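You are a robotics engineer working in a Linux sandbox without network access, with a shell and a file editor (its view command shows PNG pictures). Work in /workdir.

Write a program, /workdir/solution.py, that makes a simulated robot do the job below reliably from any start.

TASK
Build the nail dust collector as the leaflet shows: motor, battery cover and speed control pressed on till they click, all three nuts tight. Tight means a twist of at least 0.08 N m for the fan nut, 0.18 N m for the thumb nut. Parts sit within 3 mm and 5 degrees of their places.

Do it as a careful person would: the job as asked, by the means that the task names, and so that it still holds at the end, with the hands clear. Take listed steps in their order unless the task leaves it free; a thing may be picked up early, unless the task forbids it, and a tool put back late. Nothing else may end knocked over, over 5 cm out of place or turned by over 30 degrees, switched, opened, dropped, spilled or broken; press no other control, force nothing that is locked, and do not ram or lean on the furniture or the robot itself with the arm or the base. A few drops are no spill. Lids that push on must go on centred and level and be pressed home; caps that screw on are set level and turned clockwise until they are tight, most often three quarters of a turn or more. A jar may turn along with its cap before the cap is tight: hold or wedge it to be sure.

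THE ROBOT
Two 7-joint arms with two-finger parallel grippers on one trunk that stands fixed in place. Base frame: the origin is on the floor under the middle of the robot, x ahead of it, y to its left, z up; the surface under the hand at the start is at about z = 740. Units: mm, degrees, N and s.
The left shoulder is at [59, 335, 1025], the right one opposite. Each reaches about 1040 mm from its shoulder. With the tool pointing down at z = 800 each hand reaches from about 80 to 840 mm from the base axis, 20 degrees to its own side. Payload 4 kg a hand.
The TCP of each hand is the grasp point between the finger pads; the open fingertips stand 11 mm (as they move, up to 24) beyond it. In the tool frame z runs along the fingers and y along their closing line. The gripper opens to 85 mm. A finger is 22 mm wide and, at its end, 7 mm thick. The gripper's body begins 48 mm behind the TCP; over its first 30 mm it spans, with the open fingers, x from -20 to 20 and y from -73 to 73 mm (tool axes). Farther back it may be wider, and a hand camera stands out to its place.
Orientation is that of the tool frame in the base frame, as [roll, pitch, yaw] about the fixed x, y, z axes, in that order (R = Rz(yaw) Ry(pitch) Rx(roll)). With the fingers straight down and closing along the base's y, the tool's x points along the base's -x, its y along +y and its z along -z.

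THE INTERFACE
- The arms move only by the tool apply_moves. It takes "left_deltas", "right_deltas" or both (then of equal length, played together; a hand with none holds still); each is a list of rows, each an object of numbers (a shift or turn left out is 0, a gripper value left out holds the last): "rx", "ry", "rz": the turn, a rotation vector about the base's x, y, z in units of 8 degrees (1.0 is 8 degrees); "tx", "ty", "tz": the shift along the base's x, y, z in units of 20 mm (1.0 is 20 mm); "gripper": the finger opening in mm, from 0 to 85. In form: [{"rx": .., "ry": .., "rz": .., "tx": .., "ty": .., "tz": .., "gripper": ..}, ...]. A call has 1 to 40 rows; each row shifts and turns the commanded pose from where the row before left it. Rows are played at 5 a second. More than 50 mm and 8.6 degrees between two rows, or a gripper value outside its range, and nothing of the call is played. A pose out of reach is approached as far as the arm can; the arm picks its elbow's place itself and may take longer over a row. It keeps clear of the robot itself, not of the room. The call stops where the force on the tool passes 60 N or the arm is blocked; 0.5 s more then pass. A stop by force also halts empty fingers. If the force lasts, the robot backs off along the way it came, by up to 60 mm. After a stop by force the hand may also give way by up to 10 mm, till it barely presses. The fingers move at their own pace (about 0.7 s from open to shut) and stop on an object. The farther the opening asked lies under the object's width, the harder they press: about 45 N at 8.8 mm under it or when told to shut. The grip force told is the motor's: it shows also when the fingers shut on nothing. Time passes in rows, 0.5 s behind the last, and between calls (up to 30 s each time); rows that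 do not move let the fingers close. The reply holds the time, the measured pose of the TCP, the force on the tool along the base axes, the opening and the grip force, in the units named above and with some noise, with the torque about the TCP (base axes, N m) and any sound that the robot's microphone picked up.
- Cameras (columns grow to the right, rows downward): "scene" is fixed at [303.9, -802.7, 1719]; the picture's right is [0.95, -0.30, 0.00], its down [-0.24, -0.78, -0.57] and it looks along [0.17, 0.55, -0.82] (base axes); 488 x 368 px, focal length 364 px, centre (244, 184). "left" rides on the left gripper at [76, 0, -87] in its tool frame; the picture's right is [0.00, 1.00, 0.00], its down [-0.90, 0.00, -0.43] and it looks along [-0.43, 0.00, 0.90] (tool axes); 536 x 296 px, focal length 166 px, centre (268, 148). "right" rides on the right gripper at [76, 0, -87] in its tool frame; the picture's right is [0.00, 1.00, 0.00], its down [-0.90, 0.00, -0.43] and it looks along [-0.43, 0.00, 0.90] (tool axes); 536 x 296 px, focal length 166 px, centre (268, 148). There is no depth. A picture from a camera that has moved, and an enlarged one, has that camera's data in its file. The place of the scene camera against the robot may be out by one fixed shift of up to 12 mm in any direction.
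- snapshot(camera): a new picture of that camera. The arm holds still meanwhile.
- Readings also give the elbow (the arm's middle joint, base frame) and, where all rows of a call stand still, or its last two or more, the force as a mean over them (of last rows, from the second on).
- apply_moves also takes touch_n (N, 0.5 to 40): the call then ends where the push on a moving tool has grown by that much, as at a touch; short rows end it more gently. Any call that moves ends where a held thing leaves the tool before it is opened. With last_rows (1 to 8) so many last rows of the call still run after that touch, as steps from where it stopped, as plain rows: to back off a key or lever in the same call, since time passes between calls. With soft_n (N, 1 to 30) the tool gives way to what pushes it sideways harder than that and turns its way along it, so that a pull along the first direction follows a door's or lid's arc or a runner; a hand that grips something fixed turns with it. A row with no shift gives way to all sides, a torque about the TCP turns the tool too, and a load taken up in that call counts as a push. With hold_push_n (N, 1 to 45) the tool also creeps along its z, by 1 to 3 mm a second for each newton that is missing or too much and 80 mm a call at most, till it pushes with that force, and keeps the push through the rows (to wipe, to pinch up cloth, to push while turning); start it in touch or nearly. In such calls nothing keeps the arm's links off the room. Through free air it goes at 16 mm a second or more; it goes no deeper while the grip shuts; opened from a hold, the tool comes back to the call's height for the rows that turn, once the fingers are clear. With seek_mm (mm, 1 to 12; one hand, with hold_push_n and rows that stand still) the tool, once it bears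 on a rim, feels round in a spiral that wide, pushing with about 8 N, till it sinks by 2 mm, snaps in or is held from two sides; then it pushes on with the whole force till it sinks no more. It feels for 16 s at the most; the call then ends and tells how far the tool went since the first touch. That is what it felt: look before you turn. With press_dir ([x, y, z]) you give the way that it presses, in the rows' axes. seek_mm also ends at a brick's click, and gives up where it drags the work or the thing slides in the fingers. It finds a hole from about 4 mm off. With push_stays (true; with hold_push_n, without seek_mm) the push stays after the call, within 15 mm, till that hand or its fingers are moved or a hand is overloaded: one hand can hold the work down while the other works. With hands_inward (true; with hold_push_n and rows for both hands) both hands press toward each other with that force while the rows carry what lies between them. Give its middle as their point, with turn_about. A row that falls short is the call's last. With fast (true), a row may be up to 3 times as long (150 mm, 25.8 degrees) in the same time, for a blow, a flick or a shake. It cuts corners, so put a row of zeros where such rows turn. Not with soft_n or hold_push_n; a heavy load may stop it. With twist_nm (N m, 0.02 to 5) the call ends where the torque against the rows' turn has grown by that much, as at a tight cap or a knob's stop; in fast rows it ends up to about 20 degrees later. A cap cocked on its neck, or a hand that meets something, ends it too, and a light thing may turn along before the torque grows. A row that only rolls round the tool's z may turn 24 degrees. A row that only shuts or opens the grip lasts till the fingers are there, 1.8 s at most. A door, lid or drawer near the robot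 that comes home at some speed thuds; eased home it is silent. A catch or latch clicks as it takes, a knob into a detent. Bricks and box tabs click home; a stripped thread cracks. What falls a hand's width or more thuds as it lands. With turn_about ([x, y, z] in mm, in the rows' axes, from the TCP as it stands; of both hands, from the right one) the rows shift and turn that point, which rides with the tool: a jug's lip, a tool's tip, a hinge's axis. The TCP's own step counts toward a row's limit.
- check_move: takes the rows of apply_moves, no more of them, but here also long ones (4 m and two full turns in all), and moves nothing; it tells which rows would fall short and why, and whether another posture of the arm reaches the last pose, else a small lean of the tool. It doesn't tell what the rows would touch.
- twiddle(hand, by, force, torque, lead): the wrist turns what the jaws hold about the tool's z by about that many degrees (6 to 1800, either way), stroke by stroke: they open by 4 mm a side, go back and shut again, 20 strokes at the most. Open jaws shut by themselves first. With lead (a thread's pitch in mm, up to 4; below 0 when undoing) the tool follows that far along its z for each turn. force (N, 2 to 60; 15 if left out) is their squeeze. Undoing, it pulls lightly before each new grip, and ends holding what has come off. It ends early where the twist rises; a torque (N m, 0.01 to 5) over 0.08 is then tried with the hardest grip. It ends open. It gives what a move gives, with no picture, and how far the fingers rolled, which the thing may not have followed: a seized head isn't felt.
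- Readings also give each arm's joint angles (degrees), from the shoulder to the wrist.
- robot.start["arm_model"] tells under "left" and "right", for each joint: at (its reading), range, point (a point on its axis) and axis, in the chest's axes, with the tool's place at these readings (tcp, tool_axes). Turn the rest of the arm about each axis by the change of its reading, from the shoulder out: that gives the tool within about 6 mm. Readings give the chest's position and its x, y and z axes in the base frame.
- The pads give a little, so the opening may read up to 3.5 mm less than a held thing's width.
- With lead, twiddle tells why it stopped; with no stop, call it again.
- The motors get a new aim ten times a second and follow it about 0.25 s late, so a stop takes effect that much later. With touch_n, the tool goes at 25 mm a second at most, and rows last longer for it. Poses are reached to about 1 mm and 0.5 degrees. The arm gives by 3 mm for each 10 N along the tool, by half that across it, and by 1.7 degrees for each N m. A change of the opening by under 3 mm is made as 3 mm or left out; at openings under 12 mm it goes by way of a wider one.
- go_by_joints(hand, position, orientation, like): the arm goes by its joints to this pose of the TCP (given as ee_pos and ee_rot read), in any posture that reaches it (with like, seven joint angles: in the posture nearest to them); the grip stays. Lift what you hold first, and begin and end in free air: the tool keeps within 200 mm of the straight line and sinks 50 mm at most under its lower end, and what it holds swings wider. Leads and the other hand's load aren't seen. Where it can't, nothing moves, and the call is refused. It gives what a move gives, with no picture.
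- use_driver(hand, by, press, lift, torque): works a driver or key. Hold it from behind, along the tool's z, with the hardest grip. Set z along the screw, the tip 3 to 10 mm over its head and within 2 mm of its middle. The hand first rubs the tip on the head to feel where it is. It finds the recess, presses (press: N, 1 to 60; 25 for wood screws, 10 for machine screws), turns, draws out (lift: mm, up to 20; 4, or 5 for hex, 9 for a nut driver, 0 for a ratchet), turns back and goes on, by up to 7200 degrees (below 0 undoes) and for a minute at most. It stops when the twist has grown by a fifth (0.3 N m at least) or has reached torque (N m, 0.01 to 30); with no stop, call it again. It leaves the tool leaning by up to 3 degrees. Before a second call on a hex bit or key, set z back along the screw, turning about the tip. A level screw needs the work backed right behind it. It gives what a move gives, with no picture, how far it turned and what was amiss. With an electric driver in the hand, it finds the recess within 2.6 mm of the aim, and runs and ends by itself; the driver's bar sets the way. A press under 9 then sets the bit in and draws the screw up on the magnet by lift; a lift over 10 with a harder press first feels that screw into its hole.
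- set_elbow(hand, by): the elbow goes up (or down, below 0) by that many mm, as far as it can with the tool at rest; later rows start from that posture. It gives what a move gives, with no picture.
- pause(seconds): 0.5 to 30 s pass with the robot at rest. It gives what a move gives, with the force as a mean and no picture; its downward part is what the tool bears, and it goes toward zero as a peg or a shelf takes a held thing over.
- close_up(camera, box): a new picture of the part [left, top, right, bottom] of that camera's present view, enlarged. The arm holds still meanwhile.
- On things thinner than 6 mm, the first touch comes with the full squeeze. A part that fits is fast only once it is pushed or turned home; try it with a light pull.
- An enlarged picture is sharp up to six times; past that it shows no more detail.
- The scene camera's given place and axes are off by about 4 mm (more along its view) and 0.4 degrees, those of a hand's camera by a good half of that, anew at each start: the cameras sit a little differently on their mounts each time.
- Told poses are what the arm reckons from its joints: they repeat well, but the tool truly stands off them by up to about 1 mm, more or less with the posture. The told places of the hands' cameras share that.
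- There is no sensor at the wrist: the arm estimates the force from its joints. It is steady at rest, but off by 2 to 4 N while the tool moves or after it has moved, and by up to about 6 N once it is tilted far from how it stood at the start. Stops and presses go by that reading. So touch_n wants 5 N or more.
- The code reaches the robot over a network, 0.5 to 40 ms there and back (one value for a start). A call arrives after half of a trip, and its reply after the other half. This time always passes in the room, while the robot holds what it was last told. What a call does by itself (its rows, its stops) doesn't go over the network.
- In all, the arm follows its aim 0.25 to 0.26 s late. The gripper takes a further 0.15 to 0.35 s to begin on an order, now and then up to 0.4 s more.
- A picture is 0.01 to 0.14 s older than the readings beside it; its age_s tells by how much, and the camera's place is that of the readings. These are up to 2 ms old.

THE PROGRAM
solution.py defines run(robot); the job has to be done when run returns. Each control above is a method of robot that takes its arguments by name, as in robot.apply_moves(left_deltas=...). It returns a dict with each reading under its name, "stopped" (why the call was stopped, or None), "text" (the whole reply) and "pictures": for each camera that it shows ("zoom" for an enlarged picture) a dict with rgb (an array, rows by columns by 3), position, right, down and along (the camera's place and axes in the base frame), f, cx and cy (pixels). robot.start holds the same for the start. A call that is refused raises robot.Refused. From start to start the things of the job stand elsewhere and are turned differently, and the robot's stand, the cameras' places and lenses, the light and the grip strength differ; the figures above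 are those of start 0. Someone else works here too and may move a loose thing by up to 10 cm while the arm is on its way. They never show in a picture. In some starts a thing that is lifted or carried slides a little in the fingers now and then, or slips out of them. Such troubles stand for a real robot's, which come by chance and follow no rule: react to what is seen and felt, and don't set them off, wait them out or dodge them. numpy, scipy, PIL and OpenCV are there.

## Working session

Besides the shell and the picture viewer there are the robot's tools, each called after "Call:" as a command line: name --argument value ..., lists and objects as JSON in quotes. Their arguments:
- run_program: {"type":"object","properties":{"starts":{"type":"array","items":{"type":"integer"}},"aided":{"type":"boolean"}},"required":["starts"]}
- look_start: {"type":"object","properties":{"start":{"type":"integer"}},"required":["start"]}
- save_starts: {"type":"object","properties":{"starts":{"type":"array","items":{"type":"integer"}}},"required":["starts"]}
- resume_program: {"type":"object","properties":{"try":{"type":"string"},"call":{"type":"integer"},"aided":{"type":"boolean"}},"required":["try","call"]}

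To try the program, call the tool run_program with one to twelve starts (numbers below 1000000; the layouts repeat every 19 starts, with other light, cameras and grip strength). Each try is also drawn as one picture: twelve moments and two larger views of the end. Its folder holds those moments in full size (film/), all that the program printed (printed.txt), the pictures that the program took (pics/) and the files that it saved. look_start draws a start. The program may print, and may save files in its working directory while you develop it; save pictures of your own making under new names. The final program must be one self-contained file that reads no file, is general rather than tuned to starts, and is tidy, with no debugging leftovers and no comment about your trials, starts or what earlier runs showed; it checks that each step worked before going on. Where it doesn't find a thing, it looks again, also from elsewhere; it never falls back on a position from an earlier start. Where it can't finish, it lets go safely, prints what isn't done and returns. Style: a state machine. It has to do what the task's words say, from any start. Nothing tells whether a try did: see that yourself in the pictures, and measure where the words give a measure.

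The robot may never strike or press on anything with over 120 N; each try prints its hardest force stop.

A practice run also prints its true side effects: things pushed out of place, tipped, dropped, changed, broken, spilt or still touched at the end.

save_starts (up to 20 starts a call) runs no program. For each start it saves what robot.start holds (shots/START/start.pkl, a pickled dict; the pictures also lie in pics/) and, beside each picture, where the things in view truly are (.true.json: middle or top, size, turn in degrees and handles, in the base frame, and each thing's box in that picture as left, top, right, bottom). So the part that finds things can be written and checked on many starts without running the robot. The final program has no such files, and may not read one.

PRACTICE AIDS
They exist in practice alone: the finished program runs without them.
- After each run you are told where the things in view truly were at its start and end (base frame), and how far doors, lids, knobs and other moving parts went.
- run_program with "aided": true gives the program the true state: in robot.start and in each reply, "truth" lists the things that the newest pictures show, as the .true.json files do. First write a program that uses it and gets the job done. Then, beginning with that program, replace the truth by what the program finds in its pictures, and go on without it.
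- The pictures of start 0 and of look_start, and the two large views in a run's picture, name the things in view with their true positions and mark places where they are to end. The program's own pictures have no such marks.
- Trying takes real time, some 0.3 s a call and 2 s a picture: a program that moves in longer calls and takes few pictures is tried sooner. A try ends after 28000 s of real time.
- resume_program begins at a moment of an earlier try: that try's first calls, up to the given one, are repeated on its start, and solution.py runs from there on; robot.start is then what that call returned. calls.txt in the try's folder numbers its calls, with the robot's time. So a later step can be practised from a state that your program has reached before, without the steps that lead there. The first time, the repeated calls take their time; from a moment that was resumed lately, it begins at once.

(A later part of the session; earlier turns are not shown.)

Call:
run_program --starts '[64,65,66,67,68,69,70,71,72,73]'

```text
start 64: the program ran to its end; ended at 1545 s after 947 calls; force stops 0; side effects: none; picture: runs/049_start64/film.png
truly, at the start (base frame, mm): fan wheel middle [458.0, 352.0, 748.0], turned 109.0 degrees; battery middle [703.0, -149.0, 772.0], turned -11.0 degrees; battery middle [756.0, -105.0, 772.0], turned 128.0 degrees; battery middle [579.0, -367.0, 772.0], turned -47.0 degrees; pleated filter middle [490.0, -181.0, 752.0], turned -94.0 degrees; pleated filter middle [465.0, -300.0, 752.0], turned -84.0 degrees; top grille middle [654.0, 312.0, 748.0], turned 0.0 degrees; wrist pad middle [807.0, -373.0, 755.0], turned 27.0 degrees; fan motor middle [450.0, 223.0, 758.0], turned 46.0 degrees; fan nut middle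 [407.0, 124.0, 746.0], turned -34.0 degrees; battery cover middle [598.0, -294.0, 756.0], turned -178.0 degrees; speed control middle [392.0, -91.0, 748.0], turned -140.0 degrees; thumb nut middle [390.0, 59.0, 746.0], turned -113.0 degrees; thumb nut middle [450.0, -375.0, 746.0], turned 52.0 degrees; collector housing middle [565.0, -1.0, 788.0], turned -90.0 degrees; battery rack middle [655.0, -210.0, 751.0], turned -90.0 degrees
truly, at the end (base frame, mm): fan wheel middle [588.0, 34.0, 773.0], turned 75.0 degrees; battery middle [638.0, -89.0, 777.0], turned 4.0 degrees; battery middle [589.0, -90.0, 777.0], turned 128.0 degrees; battery middle [614.0, -89.0, 777.0], turned -46.0 degrees; pleated filter middle [588.0, 69.0, 809.0], turned -90.0 degrees; pleated filter middle [590.0, -1.0, 809.0], turned 90.0 degrees; top grille middle [589.0, 34.0, 831.0], turned -90.0 degrees; wrist pad middle [488.0, 33.0, 807.0], turned 90.0 degrees; fan motor middle [589.0, 34.0, 768.0], turned -39.0 degrees; fan nut middle [589.0, 34.0, 787.0], turned 109.0 degrees; battery cover middle [614.0, -90.0, 799.0], turned 90.0 degrees; speed control middle [543.0, -90.0, 790.0], turned -161.0 degrees; thumb nut middle [588.0, 112.0, 832.0], turned 37.0 degrees; thumb nut middle [589.0, -44.0, 832.0], turned -148.0 degrees
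the fan motor is in
carry: the part slipped out of the fingers
the fan wheel is in
the fan motor has come loose
the fan nut is in
the battery is in
the battery is in
the battery is in
the battery cover is in
the speed control is in
the filter is in
the filter is in
grasp: the part slipped out of the fingers
the grille is in
the thumb nut is in
the thumb nut is in
grasp: the part slipped out of the fingers
the wrist pad is in
The dust collector is built.

start 65: the program ran to its end; ended at 1403 s after 855 calls; force stops 0; side effects: none; picture: runs/049_start65/film.png
truly, at the start (base frame, mm): fan wheel middle [408.0, 310.0, 748.0], turned 113.0 degrees; battery middle [683.0, 12.0, 772.0], turned 120.0 degrees; battery middle [681.0, -32.0, 772.0], turned 59.0 degrees; battery middle [352.0, -149.0, 772.0], turned -55.0 degrees; pleated filter middle [457.0, -146.0, 752.0], turned -63.0 degrees; pleated filter middle [462.0, -279.0, 752.0], turned -95.0 degrees; top grille middle [599.0, 314.0, 748.0], turned 99.0 degrees; wrist pad middle [422.0, -418.0, 755.0], turned -93.0 degrees; fan motor middle [334.0, -8.0, 758.0], turned -1.0 degrees; fan nut middle [313.0, 62.0, 746.0], turned 24.0 degrees; battery cover middle [609.0, -292.0, 756.0], turned -61.0 degrees; speed control middle [300.0, -105.0, 748.0], turned 153.0 degrees; thumb nut middle [304.0, 325.0, 746.0], turned -175.0 degrees; thumb nut middle [345.0, 137.0, 746.0], turned -153.0 degrees; collector housing middle [515.0, 49.0, 788.0], turned -90.0 degrees; battery rack middle [605.0, -160.0, 751.0], turned -90.0 degrees
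truly, at the end (base frame, mm): fan wheel middle [538.0, 85.0, 772.0], turned 73.0 degrees; battery middle [563.0, -40.0, 777.0], turned -180.0 degrees; battery middle [539.0, -40.0, 777.0], turned 31.0 degrees; battery middle [587.0, -39.0, 777.0], turned -24.0 degrees; pleated filter middle [539.0, 49.0, 809.0], turned 90.0 degrees; pleated filter middle [539.0, 119.0, 809.0], turned -90.0 degrees; top grille middle [539.0, 84.0, 831.0], turned 90.0 degrees; wrist pad middle [438.0, 84.0, 807.0], turned 90.0 degrees; fan motor middle [538.0, 85.0, 768.0], turned 156.0 degrees; fan nut middle [538.0, 85.0, 787.0], turned 177.0 degrees; battery cover middle [563.0, -39.0, 799.0], turned -90.0 degrees; speed control middle [492.0, -40.0, 790.0], turned 109.0 degrees; thumb nut middle [539.0, 6.0, 832.0], turned -22.0 degrees; thumb nut middle [538.0, 162.0, 832.0], turned -34.0 degrees
the fan motor is in
the fan wheel is in
the fan nut is in
the battery is in
the battery is in
the battery is in
the battery cover is in
the speed control is in
the filter is in
the filter is in
the grille is in
grasp: the thumb nut was not where it had been seen
the thumb nut is in
the thumb nut is in
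the wrist pad is in
The dust collector is built.

start 66: the program ran to its end; ended at 2169 s after 1393 calls; force stops 0; side effects: none; picture: runs/049_start66/film.png
truly, at the start (base frame, mm): fan wheel middle [488.0, 194.0, 748.0], turned -109.0 degrees; battery middle [660.0, -295.0, 772.0], turned -110.0 degrees; battery middle [348.0, -132.0, 772.0], turned -178.0 degrees; battery middle [655.0, -338.0, 772.0], turned -37.0 degrees; pleated filter middle [431.0, -356.0, 752.0], turned -91.0 degrees; pleated filter middle [508.0, -483.0, 752.0], turned -97.0 degrees; top grille middle [674.0, 148.0, 748.0], turned 105.0 degrees; wrist pad middle [497.0, -662.0, 755.0], turned 27.0 degrees; fan motor middle [435.0, 20.0, 758.0], turned -92.0 degrees; fan nut middle [319.0, -15.0, 746.0], turned -113.0 degrees; battery cover middle [313.0, -430.0, 756.0], turned 2.0 degrees; speed control middle [317.0, -293.0, 748.0], turned -145.0 degrees; thumb nut middle [307.0, 192.0, 746.0], turned 19.0 degrees; thumb nut middle [377.0, -225.0, 746.0], turned -85.0 degrees; collector housing middle [515.0, -151.0, 788.0], turned -90.0 degrees; battery rack middle [605.0, -360.0, 751.0], turned -90.0 degrees
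truly, at the end (base frame, mm): fan wheel middle [539.0, -116.0, 772.0], turned -144.0 degrees; battery middle [588.0, -238.0, 777.0], turned -154.0 degrees; battery middle [540.0, -239.0, 777.0], turned -120.0 degrees; battery middle [564.0, -238.0, 777.0], turned -36.0 degrees; pleated filter middle [539.0, -149.0, 809.0], turned 91.0 degrees; pleated filter middle [537.0, -80.0, 809.0], turned 91.0 degrees; top grille middle [538.0, -115.0, 831.0], turned 91.0 degrees; wrist pad middle [497.0, -662.0, 755.0], turned 27.0 degrees; fan motor middle [538.0, -115.0, 768.0], turned 3.0 degrees; fan nut middle [538.0, -115.0, 787.0], turned 32.0 degrees; battery cover middle [564.0, -238.0, 799.0], turned 91.0 degrees; speed control middle [493.0, -239.0, 790.0], turned -159.0 degrees; thumb nut middle [537.0, -37.0, 832.0], turned 127.0 degrees; thumb nut middle [107.0, -193.0, 52.0], turned -53.0 degrees; battery rack middle [605.0, -360.0, 751.0], turned -90.0 degrees
carry: the part slipped out of the fingers
the fan motor is in
the fan wheel is in
the fan nut is in
the battery is in
the battery is in
carry: the part slipped out of the fingers
the battery is in
the battery cover is in
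the speed control is in
grasp: the part slipped out of the fingers
the filter has slid in the fingers
the filter is in
the filter is in
the grille is in
carry: the part slipped out of the fingers
the thumb nut is in
examine: what seemed to be the thumb nut could not be made out
examine: what seemed to be the thumb nut could not be made out
examine: what seemed to be the thumb nut could not be made out
examine: what seemed to be the thumb nut could not be made out
examine: what seemed to be the thumb nut could not be made out
examine: what seemed to be the thumb nut could not be made out
examine: what seemed to be the thumb nut could not be made out
examine: what seemed to be the thumb nut could not be made out
examine: what seemed to be the thumb nut could not be made out
examine: what seemed to be the thumb nut could not be made out
examine: what seemed to be the thumb nut could not be made out
examine: what seemed to be the thumb nut could not be made out
examine: what seemed to be the thumb nut could not be made out
Not done: thumb nut, wrist pad (what seemed to be the thumb nut could not be made out).

start 67: the program ran to its end; ended at 1451 s after 900 calls; force stops 0; side effects: none; picture: runs/049_start67/film.png
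truly, at the start (base frame, mm): fan wheel middle [359.0, 191.0, 748.0], turned -157.0 degrees; battery middle [679.0, -313.0, 772.0], turned 179.0 degrees; battery middle [443.0, -527.0, 772.0], turned -154.0 degrees; battery middle [684.0, -189.0, 772.0], turned -107.0 degrees; pleated filter middle [476.0, -351.0, 752.0], turned -98.0 degrees; pleated filter middle [392.0, -452.0, 752.0], turned 96.0 degrees; top grille middle [578.0, 126.0, 748.0], turned -54.0 degrees; wrist pad middle [552.0, -549.0, 755.0], turned -99.0 degrees; fan motor middle [336.0, -28.0, 758.0], turned -132.0 degrees; fan nut middle [352.0, -122.0, 746.0], turned -51.0 degrees; battery cover middle [641.0, -555.0, 756.0], turned -170.0 degrees; speed control middle [325.0, -184.0, 748.0], turned -155.0 degrees; thumb nut middle [411.0, 16.0, 746.0], turned -145.0 degrees; thumb nut middle [322.0, -306.0, 746.0], turned 111.0 degrees; collector housing middle [515.0, -151.0, 788.0], turned -90.0 degrees; battery rack middle [605.0, -360.0, 751.0], turned -90.0 degrees
truly, at the end (base frame, mm): fan wheel middle [537.0, -116.0, 772.0], turned -176.0 degrees; battery middle [563.0, -238.0, 777.0], turned -179.0 degrees; battery middle [539.0, -238.0, 777.0], turned -122.0 degrees; battery middle [587.0, -238.0, 777.0], turned -105.0 degrees; pleated filter middle [538.0, -80.0, 809.0], turned -89.0 degrees; pleated filter middle [538.0, -149.0, 809.0], turned -89.0 degrees; top grille middle [537.0, -114.0, 831.0], turned -89.0 degrees; wrist pad middle [436.0, -116.0, 807.0], turned 91.0 degrees; fan motor middle [537.0, -115.0, 768.0], turned -128.0 degrees; fan nut middle [537.0, -115.0, 787.0], turned 72.0 degrees; battery cover middle [563.0, -238.0, 799.0], turned -89.0 degrees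; speed control middle [492.0, -239.0, 790.0], turned 176.0 degrees; thumb nut middle [536.0, -37.0, 832.0], turned 23.0 degrees; thumb nut middle [538.0, -193.0, 832.0], turned -100.0 degrees; battery rack middle [605.0, -360.0, 751.0], turned -90.0 degrees
the fan motor is in
the fan wheel is in
the fan motor has come loose
the fan motor has come loose
the fan motor has come loose
the fan nut is in
the battery is in
the battery is in
the battery is in
the battery cover is in
the speed control is in
the filter is in
the filter is in
carry: the part slipped out of the fingers
the grille is in
the thumb nut is in
the thumb nut is in
carry: the part slipped out of the fingers
the wrist pad is in
The dust collector is built.

start 68: the program ran to its end; ended at 1329 s after 826 calls; force stops 0; side effects: none; picture: runs/049_start68/film.png
truly, at the start (base frame, mm): fan wheel middle [432.0, 378.0, 748.0], turned -6.0 degrees; battery middle [361.0, -155.0, 772.0], turned 139.0 degrees; battery middle [589.0, -340.0, 772.0], turned 47.0 degrees; battery middle [709.0, -217.0, 772.0], turned 20.0 degrees; pleated filter middle [528.0, -202.0, 752.0], turned -83.0 degrees; pleated filter middle [486.0, -319.0, 752.0], turned -73.0 degrees; top grille middle [629.0, 248.0, 748.0], turned -31.0 degrees; wrist pad middle [508.0, -489.0, 755.0], turned 131.0 degrees; fan motor middle [417.0, 160.0, 758.0], turned -18.0 degrees; fan nut middle [380.0, 223.0, 746.0], turned 145.0 degrees; battery cover middle [690.0, -363.0, 756.0], turned 43.0 degrees; speed control middle [408.0, -57.0, 748.0], turned 0.0 degrees; thumb nut middle [401.0, 54.0, 746.0], turned -131.0 degrees; thumb nut middle [350.0, 163.0, 746.0], turned -31.0 degrees; collector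 housing middle [565.0, -1.0, 788.0], turned -90.0 degrees; battery rack middle [655.0, -210.0, 751.0], turned -90.0 degrees
truly, at the end (base frame, mm): fan wheel middle [590.0, 32.0, 772.0], turned 150.0 degrees; battery middle [590.0, -91.0, 777.0], turned 5.0 degrees; pleated filter middle [591.0, -1.0, 809.0], turned -90.0 degrees; pleated filter middle [591.0, 69.0, 809.0], turned 89.0 degrees; top grille middle [591.0, 35.0, 831.0], turned -90.0 degrees; wrist pad middle [490.0, 34.0, 807.0], turned -91.0 degrees; fan motor middle [590.0, 34.0, 768.0], turned -36.0 degrees; fan nut middle [590.0, 34.0, 787.0], turned -132.0 degrees; battery cover middle [614.0, -90.0, 799.0], turned 89.0 degrees; speed control middle [543.0, -90.0, 790.0], turned -23.0 degrees; thumb nut middle [591.0, 112.0, 832.0], turned -2.0 degrees; thumb nut middle [590.0, -44.0, 832.0], turned 84.0 degrees
the fan motor is in
the fan wheel is in
the fan nut is in
the battery is in
the battery is in
the battery is in
the battery cover is in
the speed control has slid in the fingers
the speed control is in
the filter is in
the filter is in
the grille has slid in the fingers
the grille is in
the thumb nut is in
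the thumb nut is in
the wrist pad is in
The dust collector is built.

start 69: the program ran to its end; ended at 1364 s after 844 calls; force stops 0; side effects: none; picture: runs/049_start69/film.png
truly, at the start (base frame, mm): fan wheel middle [416.0, 69.0, 748.0], turned -45.0 degrees; battery middle [405.0, -252.0, 772.0], turned 114.0 degrees; battery middle [700.0, -242.0, 772.0], turned -76.0 degrees; battery middle [539.0, -554.0, 772.0], turned 84.0 degrees; pleated filter middle [436.0, -346.0, 752.0], turned -81.0 degrees; pleated filter middle [501.0, -464.0, 752.0], turned -82.0 degrees; top grille middle [696.0, 128.0, 748.0], turned 178.0 degrees; wrist pad middle [613.0, -647.0, 755.0], turned 160.0 degrees; fan motor middle [491.0, 239.0, 758.0], turned 128.0 degrees; fan nut middle [429.0, -103.0, 746.0], turned 116.0 degrees; battery cover middle [655.0, -504.0, 756.0], turned -127.0 degrees; speed control middle [385.0, -496.0, 748.0], turned -122.0 degrees; thumb nut middle [523.0, 40.0, 746.0], turned -173.0 degrees; thumb nut middle [556.0, -329.0, 746.0], turned 37.0 degrees; collector housing middle [565.0, -151.0, 788.0], turned -90.0 degrees; battery rack middle [655.0, -360.0, 751.0], turned -90.0 degrees
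truly, at the end (base frame, mm): fan wheel middle [589.0, -115.0, 772.0], turned -70.0 degrees; battery middle [590.0, -239.0, 777.0], turned 100.0 degrees; battery middle [614.0, -239.0, 777.0], turned -75.0 degrees; battery middle [638.0, -239.0, 777.0], turned 130.0 degrees; pleated filter middle [590.0, -150.0, 809.0], turned 90.0 degrees; pleated filter middle [590.0, -81.0, 809.0], turned 90.0 degrees; top grille middle [590.0, -115.0, 831.0], turned 90.0 degrees; wrist pad middle [488.0, -116.0, 807.0], turned -90.0 degrees; fan motor middle [589.0, -115.0, 768.0], turned -75.0 degrees; fan nut middle [589.0, -115.0, 787.0], turned -157.0 degrees; battery cover middle [614.0, -239.0, 799.0], turned -90.0 degrees; speed control middle [543.0, -240.0, 790.0], turned -91.0 degrees; thumb nut middle [589.0, -37.0, 832.0], turned -61.0 degrees; thumb nut middle [590.0, -193.0, 832.0], turned 117.0 degrees
the fan motor is in
the fan wheel is in
the fan motor has come loose
the fan motor has come loose
the fan motor has come loose
the fan motor has come loose
the fan motor has come loose
the fan nut is in
the battery is in
the battery is in
the battery is in
the battery cover is in
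the speed control is in
the filter is in
the filter is in
the grille is in
the thumb nut is in
the thumb nut is in
the wrist pad is in
The dust collector is built.

start 70: the program ran to its end; ended at 1407 s after 857 calls; force stops 0; side effects: none; picture: runs/049_start70/film.png
truly, at the start (base frame, mm): fan wheel middle [391.0, 344.0, 748.0], turned 144.0 degrees; battery middle [677.0, -9.0, 772.0], turned -113.0 degrees; battery middle [550.0, -291.0, 772.0], turned 177.0 degrees; battery middle [343.0, -91.0, 772.0], turned 105.0 degrees; pleated filter middle [433.0, -259.0, 752.0], turned -86.0 degrees; pleated filter middle [440.0, -355.0, 752.0], turned -90.0 degrees; top grille middle [598.0, 330.0, 748.0], turned 34.0 degrees; wrist pad middle [469.0, -488.0, 755.0], turned -54.0 degrees; fan motor middle [582.0, 177.0, 758.0], turned -64.0 degrees; fan nut middle [316.0, 50.0, 746.0], turned -15.0 degrees; battery cover middle [641.0, -403.0, 756.0], turned 12.0 degrees; speed control middle [330.0, -32.0, 748.0], turned 134.0 degrees; thumb nut middle [653.0, -78.0, 746.0], turned 51.0 degrees; thumb nut middle [292.0, -326.0, 746.0], turned -79.0 degrees; collector housing middle [515.0, -51.0, 788.0], turned -90.0 degrees; battery rack middle [605.0, -260.0, 751.0], turned -90.0 degrees
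truly, at the end (base frame, mm): fan wheel middle [538.0, -15.0, 773.0], turned 111.0 degrees; battery middle [587.0, -138.0, 777.0], turned -127.0 degrees; battery middle [539.0, -139.0, 777.0], turned 178.0 degrees; battery middle [563.0, -138.0, 777.0], turned 166.0 degrees; pleated filter middle [538.0, -50.0, 809.0], turned -90.0 degrees; pleated filter middle [538.0, 19.0, 809.0], turned 90.0 degrees; top grille middle [538.0, -15.0, 831.0], turned -90.0 degrees; wrist pad middle [437.0, -16.0, 807.0], turned 90.0 degrees; fan motor middle [538.0, -15.0, 768.0], turned -72.0 degrees; fan nut middle [538.0, -15.0, 787.0], turned 128.0 degrees; battery cover middle [563.0, -139.0, 799.0], turned 90.0 degrees; speed control middle [492.0, -139.0, 790.0], turned 90.0 degrees; thumb nut middle [538.0, 63.0, 832.0], turned 165.0 degrees; thumb nut middle [539.0, -93.0, 832.0], turned 109.0 degrees
the fan motor is in
the fan wheel is in
the fan nut is in
the battery is in
the battery is in
the battery is in
the battery cover is in
the speed control is in
the filter has slid in the fingers
the filter is in
the filter is in
the grille is in
the thumb nut is in
carry: the part slipped out of the fingers
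the thumb nut is in
the wrist pad is in
The dust collector is built.

start 71: the program ran to its end; ended at 2513 s after 1453 calls; force stops 0; side effects: none; picture: runs/049_start71/film.png
truly, at the start (base frame, mm): fan wheel middle [542.0, 396.0, 748.0], turned 121.0 degrees; battery middle [405.0, -191.0, 772.0], turned -112.0 degrees; battery middle [440.0, -49.0, 772.0], turned 34.0 degrees; battery middle [645.0, -269.0, 772.0], turned 32.0 degrees; pleated filter middle [502.0, -205.0, 752.0], turned -87.0 degrees; pleated filter middle [530.0, -309.0, 752.0], turned -86.0 degrees; top grille middle [768.0, 337.0, 748.0], turned -129.0 degrees; wrist pad middle [580.0, -444.0, 755.0], turned -50.0 degrees; fan motor middle [416.0, 166.0, 758.0], turned 111.0 degrees; fan nut middle [774.0, -67.0, 746.0], turned 78.0 degrees; battery cover middle [797.0, -344.0, 756.0], turned -69.0 degrees; speed control middle [497.0, 168.0, 748.0], turned 117.0 degrees; thumb nut middle [617.0, 157.0, 746.0], turned -31.0 degrees; thumb nut middle [650.0, -169.0, 746.0], turned -96.0 degrees; collector housing middle [615.0, -1.0, 788.0], turned -90.0 degrees; battery rack middle [705.0, -210.0, 751.0], turned -90.0 degrees
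truly, at the end (base frame, mm): fan wheel middle [639.0, 35.0, 772.0], turned 79.0 degrees; battery middle [640.0, -89.0, 777.0], turned -142.0 degrees; battery middle [664.0, -88.0, 777.0], turned 6.0 degrees; battery middle [688.0, -89.0, 777.0], turned 47.0 degrees; pleated filter middle [640.0, 70.0, 809.0], turned -90.0 degrees; pleated filter middle [640.0, 1.0, 809.0], turned 90.0 degrees; top grille middle [640.0, 35.0, 831.0], turned 90.0 degrees; wrist pad middle [539.0, 35.0, 807.0], turned 91.0 degrees; fan motor middle [640.0, 35.0, 768.0], turned -164.0 degrees; battery cover middle [664.0, -89.0, 799.0], turned -90.0 degrees; speed control middle [593.0, -89.0, 790.0], turned 27.0 degrees; thumb nut middle [640.0, 113.0, 832.0], turned -10.0 degrees; thumb nut middle [640.0, -43.0, 832.0], turned 9.0 degrees
carry: the part slipped out of the fingers
carry: the part slipped out of the fingers
examine: what seemed to be the fan motor could not be made out
examine: what seemed to be the fan motor could not be made out
examine: what seemed to be the fan motor could not be made out
examine: what seemed to be the fan motor could not be made out
examine: what seemed to be the fan motor could not be made out
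examine: what seemed to be the fan motor could not be made out
examine: what seemed to be the fan motor could not be made out
carry: the part slipped out of the fingers
the fan motor is in
the fan wheel is in
grasp: the fan nut was not where it had been seen
the fan motor has come loose
the fan motor has come loose
the fan motor has come loose
the fan nut is in
the battery is in
the battery is in
the battery is in
the battery cover is in
the speed control is in
carry: the part slipped out of the fingers
the filter is in
the filter is in
the grille is in
the thumb nut is in
the thumb nut is in
insert: the part slipped out of the fingers
the wrist pad is in
The dust collector is built.

start 72: the program ran to its end; ended at 1548 s after 956 calls; force stops 0; side effects: none; picture: runs/049_start72/film.png
truly, at the start (base frame, mm): fan wheel middle [370.0, 351.0, 748.0], turned -76.0 degrees; battery middle [507.0, -259.0, 772.0], turned 172.0 degrees; battery middle [522.0, 162.0, 772.0], turned -3.0 degrees; battery middle [652.0, -317.0, 772.0], turned -61.0 degrees; pleated filter middle [399.0, -187.0, 752.0], turned -93.0 degrees; pleated filter middle [296.0, -403.0, 752.0], turned 2.0 degrees; top grille middle [575.0, 363.0, 748.0], turned 149.0 degrees; wrist pad middle [503.0, -457.0, 755.0], turned -176.0 degrees; fan motor middle [309.0, 174.0, 758.0], turned -69.0 degrees; fan nut middle [351.0, 241.0, 746.0], turned -125.0 degrees; battery cover middle [415.0, -313.0, 756.0], turned 97.0 degrees; speed control middle [326.0, -104.0, 748.0], turned 178.0 degrees; thumb nut middle [573.0, 195.0, 746.0], turned 157.0 degrees; thumb nut middle [306.0, -3.0, 746.0], turned 66.0 degrees; collector housing middle [465.0, -1.0, 788.0],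 turned -90.0 degrees; battery rack middle [555.0, -210.0, 751.0], turned -90.0 degrees
truly, at the end (base frame, mm): fan wheel middle [488.0, 35.0, 772.0], turned -127.0 degrees; battery middle [536.0, -89.0, 777.0], turned 42.0 degrees; battery middle [513.0, -89.0, 777.0], turned -58.0 degrees; pleated filter middle [488.0, 70.0, 809.0], turned -89.0 degrees; pleated filter middle [489.0, -1.0, 809.0], turned 90.0 degrees; top grille middle [487.0, 35.0, 831.0], turned 90.0 degrees; wrist pad middle [387.0, 34.0, 807.0], turned -90.0 degrees; fan motor middle [487.0, 35.0, 768.0], turned 99.0 degrees; fan nut middle [487.0, 35.0, 787.0], turned -5.0 degrees; battery cover middle [513.0, -89.0, 799.0], turned 90.0 degrees; speed control middle [442.0, -90.0, 790.0], turned -107.0 degrees; thumb nut middle [488.0, -43.0, 832.0], turned -146.0 degrees; thumb nut middle [487.0, 113.0, 832.0], turned -168.0 degrees; battery rack middle [555.0, -210.0, 751.0], turned -90.0 degrees
the fan motor is in
the fan wheel is in
the fan motor has come loose
the fan nut is in
the battery is in
the battery is in
the battery is in
the battery cover is in
the speed control is in
the filter is in
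carry: the part slipped out of the fingers
carry: the part slipped out of the fingers
the filter has slid in the fingers
the filter is in
the grille is in
the thumb nut is in
the thumb nut is in
the wrist pad is in
The dust collector is built.

start 73: the program ran to its end; ended at 2165 s after 1206 calls; force stops 0; side effects: none; picture: runs/049_start73/film.png
truly, at the start (base frame, mm): fan wheel middle [363.0, 295.0, 748.0], turned 96.0 degrees; battery middle [324.0, -58.0, 772.0], turned -74.0 degrees; battery middle [680.0, -34.0, 772.0], turned -25.0 degrees; battery middle [343.0, -147.0, 772.0], turned 90.0 degrees; pleated filter middle [461.0, -273.0, 752.0], turned -153.0 degrees; pleated filter middle [329.0, -277.0, 752.0], turned -161.0 degrees; top grille middle [604.0, 169.0, 748.0], turned 4.0 degrees; wrist pad middle [544.0, -537.0, 755.0], turned -50.0 degrees; fan motor middle [360.0, 113.0, 758.0], turned -138.0 degrees; fan nut middle [660.0, 14.0, 746.0], turned -50.0 degrees; battery cover middle [698.0, -379.0, 756.0], turned -108.0 degrees; speed control middle [380.0, -93.0, 748.0], turned -158.0 degrees; thumb nut middle [332.0, 34.0, 746.0], turned -24.0 degrees; thumb nut middle [384.0, -2.0, 746.0], turned -140.0 degrees; battery rack middle [605.0, -260.0, 751.0], turned -90.0 degrees; collector housing middle [515.0, -51.0, 788.0], turned -90.0 degrees
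truly, at the end (base frame, mm): fan wheel middle [537.0, -15.0, 772.0], turned 55.0 degrees; battery middle [584.0, -140.0, 777.0], turned -59.0 degrees; battery middle [559.0, -140.0, 777.0], turned -55.0 degrees; battery middle [536.0, -140.0, 777.0], turned -39.0 degrees; pleated filter middle [537.0, 19.0, 809.0], turned -90.0 degrees; pleated filter middle [536.0, -50.0, 809.0], turned -91.0 degrees; top grille middle [536.0, -17.0, 831.0], turned -90.0 degrees; wrist pad middle [435.0, -15.0, 807.0], turned 90.0 degrees; fan motor middle [537.0, -16.0, 768.0], turned -26.0 degrees; fan nut middle [537.0, -16.0, 787.0], turned 64.0 degrees; battery cover middle [560.0, -140.0, 799.0], turned -90.0 degrees; speed control middle [489.0, -140.0, 790.0], turned -157.0 degrees; thumb nut middle [537.0, 62.0, 832.0], turned 115.0 degrees; thumb nut middle [536.0, -94.0, 832.0], turned -65.0 degrees
the fan motor is in
the fan wheel is in
the fan motor has come loose
the fan motor has come loose
the fan nut is in
the battery is in
the battery is in
carry: the part slipped out of the fingers
carry: the part slipped out of the fingers
carry: the part slipped out of the fingers
carry: the part slipped out of the fingers
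carry: the part slipped out of the fingers
carry: the part slipped out of the fingers
grasp: the battery was not where it had been seen
the battery is in
the battery cover is in
the speed control is in
the filter is in
the filter is in
the grille is in
the thumb nut is in
the thumb nut is in
the wrist pad is in
The dust collector is built.
```

```bash
cd /workdir
cp solution.py v/solution_049.py; ls runs/049_start66 runs/049_start66/film | head -40
```

```text
runs/049_start66:
calls.txt
film
film.png
pics
printed.txt
solution.py

runs/049_start66/film:
00_0s.png
01_65s.png
02_133s.png
03_225s.png
04_353s.png
05_492s.png
06_762s.png
07_997s.png
08_1230s.png
09_1525s.png
10_1785s.png
11_2169s.png
```

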